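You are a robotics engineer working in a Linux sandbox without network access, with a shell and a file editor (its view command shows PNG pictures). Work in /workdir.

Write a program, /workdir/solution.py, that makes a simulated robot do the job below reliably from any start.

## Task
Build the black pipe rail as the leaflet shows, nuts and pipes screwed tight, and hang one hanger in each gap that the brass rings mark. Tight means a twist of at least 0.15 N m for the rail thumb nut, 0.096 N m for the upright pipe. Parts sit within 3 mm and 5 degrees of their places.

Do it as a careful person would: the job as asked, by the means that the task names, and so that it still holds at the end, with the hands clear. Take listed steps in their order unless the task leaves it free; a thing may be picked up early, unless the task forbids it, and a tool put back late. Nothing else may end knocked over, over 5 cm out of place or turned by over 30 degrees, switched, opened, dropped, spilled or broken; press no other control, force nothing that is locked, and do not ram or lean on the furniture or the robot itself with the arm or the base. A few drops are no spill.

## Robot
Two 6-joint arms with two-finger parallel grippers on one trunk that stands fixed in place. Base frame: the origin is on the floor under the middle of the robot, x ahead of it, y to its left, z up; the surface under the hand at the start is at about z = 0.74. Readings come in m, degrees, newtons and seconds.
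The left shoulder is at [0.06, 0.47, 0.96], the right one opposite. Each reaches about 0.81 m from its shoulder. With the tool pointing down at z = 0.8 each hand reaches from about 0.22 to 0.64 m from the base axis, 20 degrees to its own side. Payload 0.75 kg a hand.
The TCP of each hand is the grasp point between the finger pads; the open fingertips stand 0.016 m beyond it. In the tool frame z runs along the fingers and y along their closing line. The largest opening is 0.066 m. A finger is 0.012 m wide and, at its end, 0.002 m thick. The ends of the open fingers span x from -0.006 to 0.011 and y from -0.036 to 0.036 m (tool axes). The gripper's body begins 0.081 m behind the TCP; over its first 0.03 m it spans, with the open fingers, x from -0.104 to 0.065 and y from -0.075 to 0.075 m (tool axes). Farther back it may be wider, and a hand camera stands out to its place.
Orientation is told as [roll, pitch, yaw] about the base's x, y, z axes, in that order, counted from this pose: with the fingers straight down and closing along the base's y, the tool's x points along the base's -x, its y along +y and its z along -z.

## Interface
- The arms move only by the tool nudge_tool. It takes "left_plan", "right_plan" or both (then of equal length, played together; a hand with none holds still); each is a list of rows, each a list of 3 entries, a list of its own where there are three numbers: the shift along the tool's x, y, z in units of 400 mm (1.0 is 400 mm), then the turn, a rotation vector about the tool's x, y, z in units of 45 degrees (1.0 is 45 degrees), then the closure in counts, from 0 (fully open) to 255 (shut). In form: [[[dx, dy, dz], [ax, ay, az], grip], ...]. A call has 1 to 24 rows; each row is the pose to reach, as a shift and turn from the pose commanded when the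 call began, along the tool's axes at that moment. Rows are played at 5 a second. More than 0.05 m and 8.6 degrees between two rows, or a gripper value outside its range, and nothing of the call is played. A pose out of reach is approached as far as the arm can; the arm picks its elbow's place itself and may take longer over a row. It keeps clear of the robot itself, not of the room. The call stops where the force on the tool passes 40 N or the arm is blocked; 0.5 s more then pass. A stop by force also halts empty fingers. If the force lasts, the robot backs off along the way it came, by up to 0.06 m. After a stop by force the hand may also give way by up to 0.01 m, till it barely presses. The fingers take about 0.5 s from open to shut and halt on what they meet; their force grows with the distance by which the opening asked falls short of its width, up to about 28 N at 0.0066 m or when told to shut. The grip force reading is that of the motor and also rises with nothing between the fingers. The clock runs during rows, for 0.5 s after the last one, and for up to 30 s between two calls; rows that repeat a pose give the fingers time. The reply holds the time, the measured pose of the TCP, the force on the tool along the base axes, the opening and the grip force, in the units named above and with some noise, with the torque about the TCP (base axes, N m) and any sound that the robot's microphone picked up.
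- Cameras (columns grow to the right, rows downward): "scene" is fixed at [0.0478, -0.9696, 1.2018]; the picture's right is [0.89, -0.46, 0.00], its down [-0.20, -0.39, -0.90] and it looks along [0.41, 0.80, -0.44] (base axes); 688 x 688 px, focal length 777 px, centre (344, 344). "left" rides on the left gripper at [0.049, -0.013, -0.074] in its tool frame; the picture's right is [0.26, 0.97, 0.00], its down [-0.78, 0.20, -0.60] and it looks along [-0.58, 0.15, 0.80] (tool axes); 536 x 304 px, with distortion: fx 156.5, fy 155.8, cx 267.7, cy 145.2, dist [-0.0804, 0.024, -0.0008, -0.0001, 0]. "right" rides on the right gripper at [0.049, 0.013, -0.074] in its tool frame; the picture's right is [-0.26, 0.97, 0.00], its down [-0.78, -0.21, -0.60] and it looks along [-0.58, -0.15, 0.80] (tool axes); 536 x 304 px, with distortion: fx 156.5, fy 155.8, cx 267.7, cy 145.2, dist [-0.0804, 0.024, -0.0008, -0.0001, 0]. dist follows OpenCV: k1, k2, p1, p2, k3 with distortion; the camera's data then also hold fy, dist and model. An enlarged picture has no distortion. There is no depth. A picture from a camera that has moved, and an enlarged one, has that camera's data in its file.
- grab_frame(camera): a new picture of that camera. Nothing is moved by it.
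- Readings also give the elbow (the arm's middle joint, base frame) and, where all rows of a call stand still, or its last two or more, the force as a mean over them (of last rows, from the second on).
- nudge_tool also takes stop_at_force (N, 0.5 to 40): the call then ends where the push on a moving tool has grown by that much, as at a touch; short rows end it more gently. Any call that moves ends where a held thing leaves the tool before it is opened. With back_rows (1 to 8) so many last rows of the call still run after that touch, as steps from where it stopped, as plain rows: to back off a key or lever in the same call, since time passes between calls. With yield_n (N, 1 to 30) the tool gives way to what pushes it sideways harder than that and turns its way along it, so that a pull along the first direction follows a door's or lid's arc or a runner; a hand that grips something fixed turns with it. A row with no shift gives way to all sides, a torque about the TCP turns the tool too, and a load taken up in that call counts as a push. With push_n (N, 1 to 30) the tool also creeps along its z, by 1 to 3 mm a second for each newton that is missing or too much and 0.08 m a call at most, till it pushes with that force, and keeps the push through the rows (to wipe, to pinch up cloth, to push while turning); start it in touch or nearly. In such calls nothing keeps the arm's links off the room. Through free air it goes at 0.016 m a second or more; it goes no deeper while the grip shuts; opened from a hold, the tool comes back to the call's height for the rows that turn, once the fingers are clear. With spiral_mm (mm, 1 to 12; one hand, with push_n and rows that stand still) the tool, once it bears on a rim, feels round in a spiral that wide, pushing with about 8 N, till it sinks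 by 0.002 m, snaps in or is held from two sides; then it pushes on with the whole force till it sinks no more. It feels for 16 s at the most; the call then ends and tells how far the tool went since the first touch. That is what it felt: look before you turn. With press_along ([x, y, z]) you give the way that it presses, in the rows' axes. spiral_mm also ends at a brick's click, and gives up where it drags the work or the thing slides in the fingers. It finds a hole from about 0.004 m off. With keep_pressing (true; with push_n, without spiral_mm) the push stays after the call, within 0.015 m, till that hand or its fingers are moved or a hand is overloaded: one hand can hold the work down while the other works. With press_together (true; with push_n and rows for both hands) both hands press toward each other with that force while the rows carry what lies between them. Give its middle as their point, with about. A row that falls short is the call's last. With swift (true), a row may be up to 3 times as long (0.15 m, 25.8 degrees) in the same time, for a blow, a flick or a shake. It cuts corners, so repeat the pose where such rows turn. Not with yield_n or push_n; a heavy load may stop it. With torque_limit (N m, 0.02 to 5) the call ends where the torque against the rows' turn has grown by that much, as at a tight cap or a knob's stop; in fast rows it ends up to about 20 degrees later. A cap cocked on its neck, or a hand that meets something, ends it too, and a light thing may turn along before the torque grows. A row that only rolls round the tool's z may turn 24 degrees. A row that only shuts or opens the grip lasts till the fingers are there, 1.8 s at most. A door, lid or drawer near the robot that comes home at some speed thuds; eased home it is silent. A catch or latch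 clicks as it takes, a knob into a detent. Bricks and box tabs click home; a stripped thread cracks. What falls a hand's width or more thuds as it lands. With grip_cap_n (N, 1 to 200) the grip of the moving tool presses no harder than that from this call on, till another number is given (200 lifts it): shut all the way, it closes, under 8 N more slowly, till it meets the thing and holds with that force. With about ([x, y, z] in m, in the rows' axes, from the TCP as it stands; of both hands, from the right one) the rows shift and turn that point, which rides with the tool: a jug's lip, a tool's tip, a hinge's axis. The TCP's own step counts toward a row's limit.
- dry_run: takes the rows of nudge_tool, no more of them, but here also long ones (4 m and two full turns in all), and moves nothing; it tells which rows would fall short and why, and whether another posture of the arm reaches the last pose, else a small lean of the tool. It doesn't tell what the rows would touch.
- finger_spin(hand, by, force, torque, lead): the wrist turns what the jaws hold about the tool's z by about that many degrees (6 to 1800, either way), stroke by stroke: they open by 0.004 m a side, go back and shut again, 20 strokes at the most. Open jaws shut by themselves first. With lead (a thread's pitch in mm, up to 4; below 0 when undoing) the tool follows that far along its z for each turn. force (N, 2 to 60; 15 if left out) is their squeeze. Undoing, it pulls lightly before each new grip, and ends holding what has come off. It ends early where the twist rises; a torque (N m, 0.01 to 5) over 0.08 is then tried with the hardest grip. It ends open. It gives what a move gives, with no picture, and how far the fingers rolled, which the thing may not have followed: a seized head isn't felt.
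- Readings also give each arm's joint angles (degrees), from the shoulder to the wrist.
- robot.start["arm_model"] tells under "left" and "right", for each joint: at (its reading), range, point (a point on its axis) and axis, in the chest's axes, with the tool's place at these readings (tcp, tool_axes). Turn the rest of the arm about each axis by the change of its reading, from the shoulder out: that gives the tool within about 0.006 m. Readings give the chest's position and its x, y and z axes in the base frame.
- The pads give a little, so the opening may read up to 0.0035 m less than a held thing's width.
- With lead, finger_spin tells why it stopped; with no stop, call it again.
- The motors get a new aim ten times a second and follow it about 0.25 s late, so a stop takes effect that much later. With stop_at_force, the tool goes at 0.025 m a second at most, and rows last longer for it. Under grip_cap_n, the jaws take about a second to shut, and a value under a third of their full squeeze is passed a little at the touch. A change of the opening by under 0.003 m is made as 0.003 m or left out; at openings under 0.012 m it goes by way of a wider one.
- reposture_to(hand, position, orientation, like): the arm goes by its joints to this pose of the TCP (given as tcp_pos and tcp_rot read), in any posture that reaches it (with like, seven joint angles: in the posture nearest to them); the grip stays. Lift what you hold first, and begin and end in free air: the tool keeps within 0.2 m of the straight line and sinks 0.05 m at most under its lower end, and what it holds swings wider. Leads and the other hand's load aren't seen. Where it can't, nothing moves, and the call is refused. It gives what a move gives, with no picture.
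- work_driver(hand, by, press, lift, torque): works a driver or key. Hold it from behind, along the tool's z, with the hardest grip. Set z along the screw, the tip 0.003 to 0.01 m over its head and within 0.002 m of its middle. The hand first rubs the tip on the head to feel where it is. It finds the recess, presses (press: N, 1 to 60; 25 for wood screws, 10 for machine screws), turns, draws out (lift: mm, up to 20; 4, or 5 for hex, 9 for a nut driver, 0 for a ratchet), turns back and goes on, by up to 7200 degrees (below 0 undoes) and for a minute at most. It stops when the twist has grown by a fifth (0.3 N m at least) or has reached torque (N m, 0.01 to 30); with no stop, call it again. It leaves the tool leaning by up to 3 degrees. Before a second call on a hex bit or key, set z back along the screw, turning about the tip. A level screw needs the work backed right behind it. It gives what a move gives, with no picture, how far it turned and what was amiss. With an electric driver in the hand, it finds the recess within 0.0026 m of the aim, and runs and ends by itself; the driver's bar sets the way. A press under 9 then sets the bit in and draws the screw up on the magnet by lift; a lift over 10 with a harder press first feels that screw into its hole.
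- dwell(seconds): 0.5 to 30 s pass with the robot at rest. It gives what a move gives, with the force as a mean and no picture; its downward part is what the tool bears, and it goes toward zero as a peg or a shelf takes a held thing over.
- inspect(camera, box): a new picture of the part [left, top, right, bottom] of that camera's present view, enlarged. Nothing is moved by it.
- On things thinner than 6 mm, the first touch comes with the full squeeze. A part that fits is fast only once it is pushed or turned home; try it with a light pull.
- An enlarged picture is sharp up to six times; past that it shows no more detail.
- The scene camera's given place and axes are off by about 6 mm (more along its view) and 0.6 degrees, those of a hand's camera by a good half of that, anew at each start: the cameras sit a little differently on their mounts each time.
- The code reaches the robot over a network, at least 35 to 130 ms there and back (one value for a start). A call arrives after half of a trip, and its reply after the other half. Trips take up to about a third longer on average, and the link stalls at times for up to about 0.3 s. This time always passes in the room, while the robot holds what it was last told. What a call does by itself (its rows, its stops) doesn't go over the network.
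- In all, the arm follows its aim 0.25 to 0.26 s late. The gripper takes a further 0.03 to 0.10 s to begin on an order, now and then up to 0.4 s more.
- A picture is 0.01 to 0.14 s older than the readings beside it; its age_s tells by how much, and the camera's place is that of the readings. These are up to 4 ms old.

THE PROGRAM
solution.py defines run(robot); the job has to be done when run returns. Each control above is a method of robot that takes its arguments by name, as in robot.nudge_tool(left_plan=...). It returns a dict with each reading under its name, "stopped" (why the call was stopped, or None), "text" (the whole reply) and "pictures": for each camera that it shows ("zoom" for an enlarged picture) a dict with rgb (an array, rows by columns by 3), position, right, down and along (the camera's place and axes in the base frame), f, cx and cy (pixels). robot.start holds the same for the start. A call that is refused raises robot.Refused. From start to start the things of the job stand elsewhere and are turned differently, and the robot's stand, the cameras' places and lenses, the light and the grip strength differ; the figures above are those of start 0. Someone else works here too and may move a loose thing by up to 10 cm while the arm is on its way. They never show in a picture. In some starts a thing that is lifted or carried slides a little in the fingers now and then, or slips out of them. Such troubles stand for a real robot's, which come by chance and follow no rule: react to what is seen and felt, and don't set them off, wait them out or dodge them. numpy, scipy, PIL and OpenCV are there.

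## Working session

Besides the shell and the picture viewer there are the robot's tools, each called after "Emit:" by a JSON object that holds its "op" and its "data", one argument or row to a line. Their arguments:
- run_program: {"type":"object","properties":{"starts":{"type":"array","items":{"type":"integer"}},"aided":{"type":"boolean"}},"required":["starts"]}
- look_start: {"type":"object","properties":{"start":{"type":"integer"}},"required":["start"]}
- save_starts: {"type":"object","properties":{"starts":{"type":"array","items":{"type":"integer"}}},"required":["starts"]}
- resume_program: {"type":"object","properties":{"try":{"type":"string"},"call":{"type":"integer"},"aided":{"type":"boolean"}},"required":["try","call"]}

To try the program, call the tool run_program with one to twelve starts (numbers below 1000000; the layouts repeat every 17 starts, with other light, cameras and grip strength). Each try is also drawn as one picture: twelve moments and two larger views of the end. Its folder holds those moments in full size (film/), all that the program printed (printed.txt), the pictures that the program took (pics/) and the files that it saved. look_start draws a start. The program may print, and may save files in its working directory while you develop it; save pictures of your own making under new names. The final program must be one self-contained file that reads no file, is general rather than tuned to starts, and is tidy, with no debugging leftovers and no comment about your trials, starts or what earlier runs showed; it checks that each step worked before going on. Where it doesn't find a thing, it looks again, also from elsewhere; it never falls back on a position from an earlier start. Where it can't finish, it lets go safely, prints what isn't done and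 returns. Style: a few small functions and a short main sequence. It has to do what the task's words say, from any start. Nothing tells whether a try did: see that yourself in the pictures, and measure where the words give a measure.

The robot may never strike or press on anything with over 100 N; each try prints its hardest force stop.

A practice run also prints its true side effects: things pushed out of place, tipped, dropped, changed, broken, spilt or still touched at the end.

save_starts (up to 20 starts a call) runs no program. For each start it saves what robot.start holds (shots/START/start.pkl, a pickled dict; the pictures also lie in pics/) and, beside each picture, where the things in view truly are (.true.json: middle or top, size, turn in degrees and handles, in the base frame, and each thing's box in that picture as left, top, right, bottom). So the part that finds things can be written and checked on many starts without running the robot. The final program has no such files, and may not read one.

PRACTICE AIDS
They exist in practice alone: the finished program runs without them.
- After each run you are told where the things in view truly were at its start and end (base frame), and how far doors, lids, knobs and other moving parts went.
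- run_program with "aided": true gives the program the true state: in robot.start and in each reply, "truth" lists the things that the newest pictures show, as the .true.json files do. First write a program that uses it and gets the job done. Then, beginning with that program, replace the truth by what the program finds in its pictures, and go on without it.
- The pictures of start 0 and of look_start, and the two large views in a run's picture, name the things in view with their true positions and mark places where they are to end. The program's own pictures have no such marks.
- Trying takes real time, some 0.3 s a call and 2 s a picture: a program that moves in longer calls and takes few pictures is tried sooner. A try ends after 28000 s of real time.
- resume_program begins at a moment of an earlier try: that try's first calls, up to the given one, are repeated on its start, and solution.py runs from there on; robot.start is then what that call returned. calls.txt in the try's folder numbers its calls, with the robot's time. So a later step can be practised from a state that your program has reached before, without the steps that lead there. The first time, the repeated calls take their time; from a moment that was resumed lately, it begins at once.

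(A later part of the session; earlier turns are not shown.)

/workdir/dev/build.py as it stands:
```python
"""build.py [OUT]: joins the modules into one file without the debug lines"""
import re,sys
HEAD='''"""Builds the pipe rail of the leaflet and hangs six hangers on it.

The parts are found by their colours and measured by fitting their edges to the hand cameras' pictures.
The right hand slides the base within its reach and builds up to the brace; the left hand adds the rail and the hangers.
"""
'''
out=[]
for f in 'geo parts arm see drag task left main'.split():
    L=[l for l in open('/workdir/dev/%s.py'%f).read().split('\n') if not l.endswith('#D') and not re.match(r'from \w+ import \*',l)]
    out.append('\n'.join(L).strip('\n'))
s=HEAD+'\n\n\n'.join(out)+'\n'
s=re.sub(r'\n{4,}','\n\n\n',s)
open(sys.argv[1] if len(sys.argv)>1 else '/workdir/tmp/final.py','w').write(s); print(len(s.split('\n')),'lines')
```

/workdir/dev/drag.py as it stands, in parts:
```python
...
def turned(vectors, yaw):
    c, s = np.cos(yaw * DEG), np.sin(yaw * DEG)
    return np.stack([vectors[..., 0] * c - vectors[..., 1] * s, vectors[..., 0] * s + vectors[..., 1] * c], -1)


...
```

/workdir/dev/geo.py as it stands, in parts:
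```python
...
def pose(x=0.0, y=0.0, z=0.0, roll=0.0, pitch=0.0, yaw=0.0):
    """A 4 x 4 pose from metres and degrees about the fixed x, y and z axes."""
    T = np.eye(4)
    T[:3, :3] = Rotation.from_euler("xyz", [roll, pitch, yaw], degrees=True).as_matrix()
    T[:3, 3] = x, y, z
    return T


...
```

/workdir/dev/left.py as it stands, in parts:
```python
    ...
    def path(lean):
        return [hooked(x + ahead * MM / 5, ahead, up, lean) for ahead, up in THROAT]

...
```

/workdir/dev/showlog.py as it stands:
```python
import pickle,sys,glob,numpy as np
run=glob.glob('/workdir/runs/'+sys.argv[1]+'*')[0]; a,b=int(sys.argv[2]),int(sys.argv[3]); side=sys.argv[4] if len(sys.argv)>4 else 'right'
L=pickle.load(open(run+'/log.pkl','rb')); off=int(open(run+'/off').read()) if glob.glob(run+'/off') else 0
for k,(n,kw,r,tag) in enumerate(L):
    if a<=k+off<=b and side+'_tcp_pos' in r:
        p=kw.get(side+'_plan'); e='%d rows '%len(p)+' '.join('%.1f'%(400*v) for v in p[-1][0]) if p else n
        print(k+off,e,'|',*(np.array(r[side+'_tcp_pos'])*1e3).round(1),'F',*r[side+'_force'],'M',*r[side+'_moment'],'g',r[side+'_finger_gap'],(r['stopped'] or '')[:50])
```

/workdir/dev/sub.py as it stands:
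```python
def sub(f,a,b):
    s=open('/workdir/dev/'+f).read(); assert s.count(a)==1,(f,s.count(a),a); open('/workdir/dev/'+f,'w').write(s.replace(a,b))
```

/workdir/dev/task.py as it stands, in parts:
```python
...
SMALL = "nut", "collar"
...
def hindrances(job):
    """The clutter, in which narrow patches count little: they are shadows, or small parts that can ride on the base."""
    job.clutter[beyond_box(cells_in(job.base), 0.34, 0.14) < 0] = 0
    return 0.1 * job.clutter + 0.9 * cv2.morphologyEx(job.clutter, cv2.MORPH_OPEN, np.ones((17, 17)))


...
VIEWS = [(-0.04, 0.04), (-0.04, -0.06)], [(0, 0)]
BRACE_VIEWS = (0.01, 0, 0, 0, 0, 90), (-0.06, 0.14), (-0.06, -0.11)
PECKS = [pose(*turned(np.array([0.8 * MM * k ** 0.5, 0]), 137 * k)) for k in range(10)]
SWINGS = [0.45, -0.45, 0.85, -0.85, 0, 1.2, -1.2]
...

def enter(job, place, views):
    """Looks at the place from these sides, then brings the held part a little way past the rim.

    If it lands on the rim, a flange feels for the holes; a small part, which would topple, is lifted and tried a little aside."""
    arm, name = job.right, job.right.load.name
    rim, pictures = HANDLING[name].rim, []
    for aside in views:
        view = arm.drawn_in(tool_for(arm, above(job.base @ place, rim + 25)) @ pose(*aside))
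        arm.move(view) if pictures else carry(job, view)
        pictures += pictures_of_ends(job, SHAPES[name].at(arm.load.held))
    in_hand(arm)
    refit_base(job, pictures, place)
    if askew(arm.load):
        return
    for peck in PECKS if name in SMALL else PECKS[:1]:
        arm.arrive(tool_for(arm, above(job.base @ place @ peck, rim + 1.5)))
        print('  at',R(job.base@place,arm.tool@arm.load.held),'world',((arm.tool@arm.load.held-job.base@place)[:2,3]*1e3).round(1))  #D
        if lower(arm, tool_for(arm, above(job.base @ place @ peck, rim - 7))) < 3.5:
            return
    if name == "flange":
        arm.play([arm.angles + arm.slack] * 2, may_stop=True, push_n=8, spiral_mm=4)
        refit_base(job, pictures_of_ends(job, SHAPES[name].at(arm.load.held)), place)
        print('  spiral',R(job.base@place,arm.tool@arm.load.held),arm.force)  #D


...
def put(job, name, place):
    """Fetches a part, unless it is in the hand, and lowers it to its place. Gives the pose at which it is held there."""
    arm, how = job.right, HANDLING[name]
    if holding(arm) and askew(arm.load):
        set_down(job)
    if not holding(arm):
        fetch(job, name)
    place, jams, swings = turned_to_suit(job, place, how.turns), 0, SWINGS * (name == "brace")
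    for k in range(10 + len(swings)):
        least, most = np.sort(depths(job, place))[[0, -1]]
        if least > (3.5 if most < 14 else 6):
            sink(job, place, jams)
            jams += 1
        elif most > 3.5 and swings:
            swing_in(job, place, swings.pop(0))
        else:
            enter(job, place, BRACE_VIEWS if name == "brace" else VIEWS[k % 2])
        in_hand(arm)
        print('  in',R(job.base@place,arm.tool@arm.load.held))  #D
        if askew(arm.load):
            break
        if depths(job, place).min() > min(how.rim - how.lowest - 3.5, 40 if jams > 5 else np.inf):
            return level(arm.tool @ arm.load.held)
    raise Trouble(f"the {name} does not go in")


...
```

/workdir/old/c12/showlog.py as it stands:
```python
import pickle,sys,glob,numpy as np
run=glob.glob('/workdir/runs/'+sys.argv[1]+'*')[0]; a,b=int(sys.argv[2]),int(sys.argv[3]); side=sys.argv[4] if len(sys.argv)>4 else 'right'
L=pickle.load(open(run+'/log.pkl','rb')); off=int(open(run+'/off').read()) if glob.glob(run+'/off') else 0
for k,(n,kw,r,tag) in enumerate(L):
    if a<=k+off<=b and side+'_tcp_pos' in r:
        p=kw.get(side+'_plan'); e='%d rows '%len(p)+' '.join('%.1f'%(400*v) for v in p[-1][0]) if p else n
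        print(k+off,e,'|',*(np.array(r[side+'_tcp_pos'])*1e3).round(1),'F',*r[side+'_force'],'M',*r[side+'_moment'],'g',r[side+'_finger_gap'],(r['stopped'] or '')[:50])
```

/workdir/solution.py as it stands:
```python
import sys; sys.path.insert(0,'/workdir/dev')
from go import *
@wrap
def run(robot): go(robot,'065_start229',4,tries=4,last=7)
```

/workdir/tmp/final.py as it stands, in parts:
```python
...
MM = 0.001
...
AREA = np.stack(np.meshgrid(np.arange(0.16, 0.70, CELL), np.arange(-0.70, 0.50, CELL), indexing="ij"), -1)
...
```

```bash
cd /workdir; cut -c1-160 runs/066_start229/out.txt | grep -v "regrip" | head -120
```

```text
>> 4 a thumb nut
take nut [ 403.8 -231.4  762.2] [ 0.7  2.7  0.  -0.1 -0.3  0. ] 0.74 tilt 0 
  lower 16.2 left -1.5 owed -1.8 dF -0.9 [1.  1.5 0.2]
  inhand [ 0.8  1.2  1.1  0.3 -0.1  0. ] 0.77 0.0229
  post [ 1.3 -3.  -0.1  0.1  0.  -0.6] 0.73
  at [ 0.4 -0.3 16.8 -0.  -0.4 -0.3] world [ 0.4 -0.1]
  lower 7.8 left 6.6 owed 11.1 dF 11.3 [0.5 6.6 0.2]
  at [-0.5  0.7 16.6 -0.1  0.1 -0.2] world [-0.7  0.5]
  lower 7.6 left 6.2 owed 8.4 dF 10.4 [0.9 6.2 0.6]
  at [-0.5 -3.2 17.2 -0.1  0.1  0. ] world [ 0.6 -3.2]
  lower 8.2 left 6.3 owed 10.6 dF 11.6 [2.4 6.3 0.5]
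  at [ 0.2  0.9 18.3 -0.1  0.1  0.1] world [-0.1  0.9]
  lower 9.3 left 5.3 owed 9.0 dF 10.8 [1.8 5.3 0.5]
  at [-1.7 -0.5 18.9  0.   0.1  0.1] world [-1.4 -1.1]
  lower 9.9 left 5.8 owed 9.1 dF 10.4 [2.  5.8 0.7]
  at [ 0.9 -1.1 16.6 -0.   0.2 -0.1] world [ 1.2 -0.7]
  lower 7.6 left 4.4 owed 9.4 dF 9.3 [3.8 4.4 1.2]
  at [-0.2  1.8 16.6  0.2 -0.2 -0.1] world [-0.8  1.6]
  lower 7.6 left 2.3 owed 10.2 dF 7.1 [3.2 2.3 0.6]
  inhand [ -1.   -2.6   3.6 -11.8   7.   -0. ] 0.48 0.0224
  in [ -1.3  -0.3  10.5 -11.6   6.9   0. ]
[0.43, 0.45, 0.36, 0.23, 0.16]
  post [-3.6 -1.2  0.4  0.1  0.   0.2] 0.84
nut [ 0.5  0.3 -0.1  0.3 -0.2  0. ] 0.84 drift [-3.6 -1.5 -0.1]
== 04: call 604 t=785 cpu=6 01:50
>> 5 a thumb nut
take nut [ 282.1 -386.7  743. ] [-1.1 -0.1  1.  -0.6  0.8 -0. ] 0.81 tilt 0 
  lower 12.9 left -0.2 owed -0.8 dF 0.7 [1.1 0.2 0.2]
  inhand [ 0.7  0.9  0.6 -0.1  0.   0. ] 0.80 0.0229
  at [-0.5 -0.4 18.   0.2  0.1 -0.3] world [-0.3 -0.6]
  lower 9.0 left 6.5 owed 7.5 dF 9.8 [1.2 6.5 0.4]
  at [ 0.9  1.3 15.4 -0.2 -0.1 -0.1] world [0.5 1.5]
  lower 6.4 left 6.3 owed 9.4 dF 4.8 [1.7 6.3 0.4]
  at [ 0.2 -1.6 17.8  0.2 -0.1  0.1] world [ 0.7 -1.4]
  lower 8.8 left 6.2 owed 7.4 dF 12.1 [0.6 6.2 0.1]
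  at [ 0.6  0.8 18.  -0.1 -0.1  0.3] world [0.3 1. ]
  lower 9.0 left -1.9 owed -3.9 dF -0.6 [1.9 1.9 0.7]
  inhand [ 0.2  0.5  0.6  2.2 -1.3 -0. ] 0.87 0.0229
  in [-1.2 -0.2  7.5  2.1 -0.6  0.2]
[0.32, 0.49, 0.45, 0.33, 0.3]
[0.44, 0.39, 0.09]
[0.37, 0.39, 0.1]
  post [ 1.2 -3.4  0.2  0.1 -0.  -0.2] 0.78
nut [ 0.   0.2 -0.2  0.1  0.   0. ] 0.87 drift [-1.9 -3.8 -0.4]
== 05: call 864 t=1158 cpu=11 01:57
>> 6 a thumb nut
take nut [ 282.3 -429.6  743. ] [-0.9  0.2  1.1 -1.2 -0.   0. ] 0.83 tilt 0 
  lower 13.0 left -0.6 owed -0.8 dF 0.3 [0.7 0.6 0.3]
  inhand [0.7 0.5 1.2 0.1 0.2 0. ] 0.85 0.0224
  post [ 1.2  0.8 -0.1  0.3 -0.   0.1] 0.78
  at [-0.1  0.2 17.5 -0.1  0.2  0.3] world [-0.2  0.1]
  lower 8.5 left 6.6 owed 4.9 dF 12.4 [1.1 6.6 0.4]
  at [-0.3  1.1 18.4  0.   0.  -0.1] world [-1.   0.5]
  lower 9.4 left 6.5 owed 4.0 dF 12.8 [0.6 6.5 0.1]
  at [-0.3 -1.4 17.9  0.2  0.   0.1] world [ 0.8 -1.2]
  lower 8.9 left 6.3 owed 4.3 dF 14.0 [0.1 6.3 0.2]
  at [ 1.3  0.7 16.5  0.2  0.1  0. ] world [0.3 1.4]
  lower 7.5 left 6.2 owed 5.5 dF 14.3 [0.7 6.2 0.2]
  at [-1.9 -0.1 16.5  0.1 -0.   0.1] world [-1.2 -1.5]
  lower 7.5 left 5.9 owed 5.2 dF 15.9 [0.3 5.9 0.1]
  at [ 1.8 -2.2 18.3  0.   0.2  0.1] world [ 2.8 -0.1]
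  lower 9.3 left 5.6 owed 3.3 dF 12.5 [1.3 5.6 0.4]
  at [-0.9  1.9 17.2 -0.   0.1  0.2] world [-2.1  0.6]
  lower 8.2 left -1.1 owed -0.9 dF -0.4 [0.3 1.1 0.4]
  inhand [-0.8 -0.7  1.9 -1.3  1.6 -0. ] 0.81 0.0224
  in [-1.4 -1.   9.5 -1.3  1.2 -0.3]
[0.24, 0.36, 0.36, 0.38, 0.2]
  post [ 3.3 -3.5  0.1  0.2  0.   0.6] 0.75
nut [-0.4  0.2  0.1  0.5 -0.  -0. ] 0.83 drift [ 1.9 -4.6  0.2]
== 06: call 1117 t=1544 cpu=15 02:05
>> 7 a thumb nut
take nut [ 269.5 -469.6  743.1] [-0.5  1.7  1.3 -0.2  0.9  0. ] 0.76 tilt 0 
  lower 12.4 left 0.5 owed 1.5 dF 11.5 [1.9 0.5 0.6]
  inhand [-0.  -0.7 -1.5 -0.1  0.   0. ] 0.87 0.0224
  at [ 0.3  0.2 16.7  0.2 -0.1 -0.1] world [-0.4 -0.2]
  lower 7.7 left 6.2 owed 2.0 dF 10.7 [0.5 6.2 0.1]
  at [-0.6  0.3 18.5  0.1 -0.2  0.2] world [ 0.5 -0.4]
  lower 9.5 left 6.4 owed 0.4 dF 10.6 [0.2 6.4 0.2]
  at [-0.3 -1.4 18.5 -0.2 -0.1 -0.2] world [0.5 1.3]
  lower 9.5 left 7.7 owed 1.7 dF 10.7 [0.4 7.7 0.3]
  at [ 0.5  0.8 17.1  0.1 -0.4  0.3] world [-0.7 -0.6]
  lower 8.1 left 7.4 owed 2.8 dF 13.0 [0.5 7.4 0.2]
  at [-1.  -0.3 17.1  0.1 -0.2  0.1] world [1.  0.1]
  lower 8.1 left 7.0 owed 2.4 dF 11.6 [0.5 7.  0.2]
  at [ 2.8 -1.9 16.5  0.   0.2  0.2] world [-2.4  2.4]
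  lower 7.5 left -0.1 owed -0.6 dF -0.5 [1.2 0.1 0.3]
  inhand [ 0.1 -0.1 -0.5 -1.1 -0.4  0. ] 0.86 0.0224
  in [ 0.8  0.8  8.  -1.2 -0.8 -0.1]
[0.35, 0.41, 0.58, 0.28, 0.35]
  post [  4.2 -10.5   0.1   0.1  -0.    3. ] 0.69
nut [-0.7 -0.1 -0.6 -0.3 -0.1 -0. ] 0.82 drift [ 4.5 -8.5  3.3]
== 07: call 1332 t=1881 cpu=19 02:14
DONE
```

```bash
cd /workdir; grep -h "^cal" runs/065_start2*/out.txt runs/061_*/out.txt | cut -c1-200; sed -n '1,/>> 4/p' runs/065_start229/out.txt | cut -c1-150; cat dev/fs.py; ls runs/066_start229 | head; python dev/showlog.py 066_start229 1 5 2>&1 | head
```

```text
cal 12 [0.42 0.74 1.26] [-0.88 -0.35  0.03  0.93 -0.28 -3.18  0.07 -4.34 -3.82 -0.01 -0.1   0.3 ] [ 3.5 -5.4  0.9  1.3]
cal 11 [0.29 0.5  0.89] [-0.22 -0.47  0.79  1.39  0.4   0.3  -1.56 -1.   -5.12  0.24 -0.18  0.14] [-7.   2.7  1.7 -0.4]
cal 13 [0.18 0.34 0.59] [-0.48  0.33 -0.14 -0.4   1.24 -0.75 -3.48  0.09  7.55 -0.18  0.16  0.24] [-8.3  4.8 -0.9  0.6]
cal 9 [0.65 1.09 1.61] [ 0.67  0.03  0.45 -1.63 -0.23  2.29 -0.43 -1.6  -2.04  0.07  0.22 -0.13] [ 0.   6.4 -2.3  0.4]
cal 12 [0.26 0.45 0.78] [ 0.02 -0.18  0.05  1.35  1.63  0.57  4.05  0.29 -4.29 -0.02  0.1   0.07] [18.3  2.2  0.2 -1.6]
cal 12 [0.6  1.04 1.58] [ 0.39  0.03  0.37 -0.71 -1.17  0.02 -1.38  3.07 -5.91 -0.35 -0.59  0.11] [ 7.5 -4.9 -2.2 -0.6]
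cal 8 [0.24 0.45 0.85] [-1.23  0.32 -0.79  1.82  1.28 -1.66 -0.45 -4.85  4.    0.04  0.44 -0.06] [-4.   8.4  0.7  0.9]
cal 8 [0.24 0.45 0.77] [-1.15  0.22 -0.78  1.76  1.3  -1.68 -6.76  1.61  8.66  0.2   0.2   0.25] [6.5 1.7 1.2 0.7]
cal 9 [0.59 1.02 1.52] [-0.81 -0.18  0.13  3.98  0.12  0.33 -0.14 -2.94 -2.78  0.01 -0.25  0.05] [-10.   -0.7  -1.2   0.3]
cal 11 [0.22 0.38 0.63] [ 1.42  0.37 -0.65 -2.84 -0.11  1.28 -3.79 -2.3   4.25 -0.08  0.04  0.1 ] [13.8 -8.2  0.6 -0.2]
cal 10 [0.56 1.14 1.71] [-0.17  0.08 -0.05 -0.26  0.58 -3.81  4.76 -0.59 -0.63  0.09  0.06 -0.21] [ 1.7 -0.1 -1.7 -0.4]
cal 9 [0.22 0.39 0.72] [ 2.35  0.47 -0.48 -4.32  0.11  3.31  0.44  1.47 -4.47  0.05  0.27 -0.11] [-10.7  -8.5  -0.5  -1.2]
cal 12 [0.62 1.11 1.68] [-0.44  0.16  0.06  1.03  0.67 -5.51 -3.09  1.8   5.09  0.24 -0.11  0.13] [ 2.7 -3.4 -2.4 -0.7]
cal 11 [0.24 0.5  0.87] [-1.7  -0.15 -0.17  4.65  0.51 -2.77  6.43 -0.53 -5.45  0.24 -0.14  0.14] [19.2 16.  -0.3 -0.9]
cal 12 [0.54 1.07 1.79] [ 0.82  0.42 -0.19 -2.74 -1.88  2.23 -1.86  1.52  0.71 -0.09  0.13  0.32] [ 5.3  0.1 -1.8  0.3]
cal 9 [0.26 0.47 0.88] [ 0.19  0.22 -0.28 -1.38  2.77 -0.56  2.35 -0.26 -0.99  0.03  0.17  0.26] [-21.1  12.5  -0.    0.4]
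cal 13 [0.61 1.06 1.74] [ 0.53  0.17  0.32 -0.37 -1.22 -2.21  0.4  -1.41  2.89 -0.11  0.22  0.02] [ 3.6 -1.2 -2.2  0. ]
cal 11 [0.17 0.31 0.62] [ 0.98  0.01  0.22 -2.97  0.5   1.23  2.37  3.54 -6.35  0.05  0.04 -0.19] [  6.1 -15.4  -0.6   0.3]
cal 11 [0.66 1.08 1.6 ] [ 0.18  0.53 -0.58  0.23 -0.62  4.87  1.63  0.34 -3.43  0.44 -0.28  0.01] [ 4.  -1.6 -2.3 -0.4]
cal 9 [0.2  0.36 0.69] [-0.46  0.04  0.01  0.05  0.51 -1.33 -5.59 -2.71  8.01 -0.05  0.13  0.02] [-1.8 -4.7  0.   0.9]
cal 11 [0.48 0.93 1.61] [-0.71  0.13 -0.29  3.52  1.08  3.16  0.86  5.43 -5.44 -0.33  0.33  0.12] [-7.9 -0.5 -1.8  0.1]
cal 12 [0.24 0.42 0.69] [ 0.08  0.22 -0.39 -0.09 -1.17  0.45  1.73  0.84  0.69 -0.08 -0.15 -0.06] [ 9.4  7.1 -0.  -0.3]
cal 10 [0.6  1.01 1.49] [-0.15 -0.46  1.2  -0.56 -0.04  0.82 -4.64 -1.42  6.86  0.26  0.09  0.02] [-4.1  7.2 -1.8  0.1]
cal 12 [0.22 0.38 0.57] [-0.2  -0.05  0.64  0.83 -0.83  0.16  4.23  0.46  0.08  0.61  0.09 -0.14] [ 2.9  4.9 -2.5 -0.1]
cal 8 [0.67 1.12 1.74] [ 0.62  0.45 -0.5  -3.26  2.28  2.   -0.53  0.86 -2.95  0.21 -0.31 -0.16] [ 1.   2.7 -1.5  0.3]
>> 0 finding the base
cal 11 [0.29 0.5  0.89] [-0.22 -0.47  0.79  1.39  0.4   0.3  -1.56 -1.   -5.12  0.24 -0.18  0.14] [-7.   2.7  1.7 -0.4]
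survey b(409,-568) c(501,-333) c(446,-470) f(360,-404) f(361,-496) n(300,-293) n(270,-471) n(283,-430) n(283,-386) p(525,-493) p(524,-402)
== 00: call 101 t=101 cpu=29 00:29
>> 1 sliding the base within the right hand's reach
base [ 0.41 -0.08] 9 off 0.076 plan 1111122222222
  pulled [-1. -0. -6.] [ 4.6  8.8 -6.1] gap 0.0051 0.0052
base [ 0.4  -0.13] 26 off 0.066 plan 2222222
take nut [ 299.4 -295.3  739.9] [-1.1 -1.3 -0.3 -0.1  0.2  0. ] 0.86 tilt 0 
  lower 10.1 left -0.3 owed -1.6 dF -0.3 [1.3 0.3 0.3]
  inhand [ 0.7  1.8  0.7  0.3 -0.1  0. ] 0.91 0.0223
  lower 6.9 left 2.1 owed 4.7 dF 8.0 [0.7 2.1 0.2]
survey b(409,-568) c(446,-469) c(501,-333) f(360,-404) f(361,-496) n(270,-471) n(283,-429) n(283,-386) n(417,-161) p(527,-399) p(525,-493)
base [ 0.4  -0.13] 26 off 0.066 plan 2222222
  pulled [-3.  2. -7.] [10.7  7.4 -7. ] gap 0.0068 0.0065
base [ 0.4 -0.2] 4 off 0.000 plan 
== 01: call 218 t=259 cpu=65 00:32
>> 2 a flange
take flange [ 359.5 -405.4  744.1] [ 1.1 -0.7 -0.2 -0.3 -0.   0.2] 0.75 tilt 0 
  lower 13.1 left -0.4 owed -1.0 dF 0.8 [0.6 0.4 0.2]
   flange -1.9 0.64 0.65
  inhand [-2.   0.1 -4.  -0.  -0.2 -0. ] 0.64 0.0269
  at [-0.3 -0.1 22.9  0.1 -0.2  0. ]
  lower 8.9 left -1.3 owed -0.1 dF 0.7 [0.2 1.3 0.2]
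   flange -1.1 0.63 0.66
  in [ 0.2  0.1 12.3 -0.3 -0.5 -0.1]
  lower 13.3 left 1.0 owed 6.1 dF 12.1 [0.4 1.  0.4]
   flange -14.1 0.63 0.60
  in [ 0.   0.3  0.2  0.1  0.1 -0.3]
  post [-0.  -0.   1.1 -0.  -0.  -0.4] 0.91
flange [-0.  -0.8 -0.3  0.1 -0.1 -0.5] 0.75 drift [-1.1  1.2 -0.1]
== 02: call 270 t=315 cpu=67 00:33
>> 3 a flange
take flange [ 360.9 -495.2  744.2] [-1.5 -0.4  0.8 -0.1 -0.4  0.2] 0.79 tilt 0 
  lower 12.5 left -0.8 owed -1.3 dF -0.9 [0.6 0.8 0.2]
   flange -0.0 0.72 0.72
  inhand [ 0.9 -0.   0.2 -0.  -0.4 -0.1] 0.72 0.0269
  at [-0.7  0.1 23.2 -0.   0.2 -0.4]
  lower 9.2 left -0.3 owed 0.5 dF -0.3 [0.4 0.3 0.2]
   flange -2.7 0.65 0.63
  in [ 0.1 -0.5 13.5  0.2 -0.1  0.2]
  lower 14.5 left 0.7 owed 3.6 dF 11.3 [0.4 0.7 0.2]
   flange -0.0 0.63 0.64
  in [ 0.  -0.3 -0.4  0.2 -0.1 -0.2]
flange [ 0.4 -0.4 -0.1  0.3 -0.  -0.8] 0.71 drift [-1.8  1.4  0.3]
== 03: call 321 t=369 cpu=69 00:35
>> 4 a thumb nut
"""sheet of fit pictures: fs.py RUN n n n"""
import sys,glob,cv2,numpy as np,os
from dbg import sheet
ims=[]; run=None; W=int(os.environ.get('W',450))
for a in sys.argv[1:]:
    if '_' in a: run=glob.glob('/workdir/runs/'+a+'*')[0]; F=sorted(glob.glob(run+'/fits/*.jpg'),key=lambda f:int(os.path.basename(f)[:-4])); continue
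    f=F[int(a)] if a[0]=='-' else glob.glob(run+'/pics/*%03d*.png'%int(a[1:]))[0] if a[0]=='p' else f'{run}/fits/{a}.jpg'
    im=cv2.imread(f)[...,::-1]; s=W/max(im.shape); ims.append(cv2.resize(im,None,fx=s,fy=s,interpolation=cv2.INTER_AREA))
if os.path.exists('/workdir/tmp/a.png'): os.remove('/workdir/tmp/a.png')
sheet(ims,min(len(ims),int(os.environ.get('C',3))))
calls.txt
film
film.png
fits
fits.txt
log.pkl
off
out.txt
pics
printed.txt
```

```bash
cd /workdir/dev; cat > /tmp/x.py <<'E'
from sub import sub
sub('task.py','''PECKS = [pose(*turned(np.array([0.8 * MM * k ** 0.5, 0]), 137 * k)) for k in range(10)]''','''PECKS = [pose(*turned(np.array([0.9 * MM * k ** 0.5, 0]), 137 * k)) for k in range(12)]''')
sub('task.py','''def enter(job, place, views):
    """Looks at the place from these sides, then brings the held part a little way past the rim.

    If it lands on the rim, a flange feels for the holes; a small part, which would topple, is lifted and tried a little aside."""
''','''def enter(job, place, views, pecks):
    """Looks at the place from these sides, then tries the held part at these offsets till it goes a little way past the rim.

    Only a flange feels for its holes while it bears on the rim; the other parts would topple."""
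''')
sub('task.py','''    for peck in PECKS if name in SMALL else PECKS[:1]:
''','''    for peck in pecks:
''')
sub('task.py','''            enter(job, place, BRACE_VIEWS if name == "brace" else VIEWS[k % 2])
''','''            enter(job, place, BRACE_VIEWS if name == "brace" else VIEWS[k % 2], PECKS if name in SMALL else [PECKS[k % 7]])
''')
E
PYTHONPATH=.:$PYTHONPATH python /tmp/x.py; sed -n '/^def put/,/^def regrip/p' task.py; cat > /tmp/t.py <<'E'
import sys,pickle,glob; sys.path.insert(0,'/workdir/dev')
from main import *
import cv2
c=np.zeros(AREA.shape[:2]); c[100:108,100:300]=1; c[20:90,20:90]=1; c[150:163,150:163]=1
class J: pass
j=J(); j.clutter=c; j.base=pose(.6,.3,.76)
h=hindrances(j); print(h[104,200],h[50,50],h[155,155])
E
python /tmp/t.py; python build.py /workdir/solution.py; cd ..; python -c "import solution"; wc -l solution.py; awk 'length>135' solution.py | wc -l; cp solution.py old/final_c14a.py
```

```text
def put(job, name, place):
    """Fetches a part, unless it is in the hand, and lowers it to its place. Gives the pose at which it is held there."""
    arm, how = job.right, HANDLING[name]
    if holding(arm) and askew(arm.load):
        set_down(job)
    if not holding(arm):
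        fetch(job, name)
    place, jams, swings = turned_to_suit(job, place, how.turns), 0, SWINGS * (name == "brace")
    for k in range(10 + len(swings)):
        least, most = np.sort(depths(job, place))[[0, -1]]
        if least > (3.5 if most < 14 else 6):
            sink(job, place, jams)
            jams += 1
        elif most > 3.5 and swings:
            swing_in(job, place, swings.pop(0))
        else:
            enter(job, place, BRACE_VIEWS if name == "brace" else VIEWS[k % 2], PECKS if name in SMALL else [PECKS[k % 7]])
        in_hand(arm)
        print('  in',R(job.base@place,arm.tool@arm.load.held))  #D
        if askew(arm.load):
            break
        if depths(job, place).min() > min(how.rim - how.lowest - 3.5, 40 if jams > 5 else np.inf):
            return level(arm.tool @ arm.load.held)
    raise Trouble(f"the {name} does not go in")


def regrip(arm, name, T, wrist):
0.1 1.0 0.1
1903 lines
1902 solution.py
0
```

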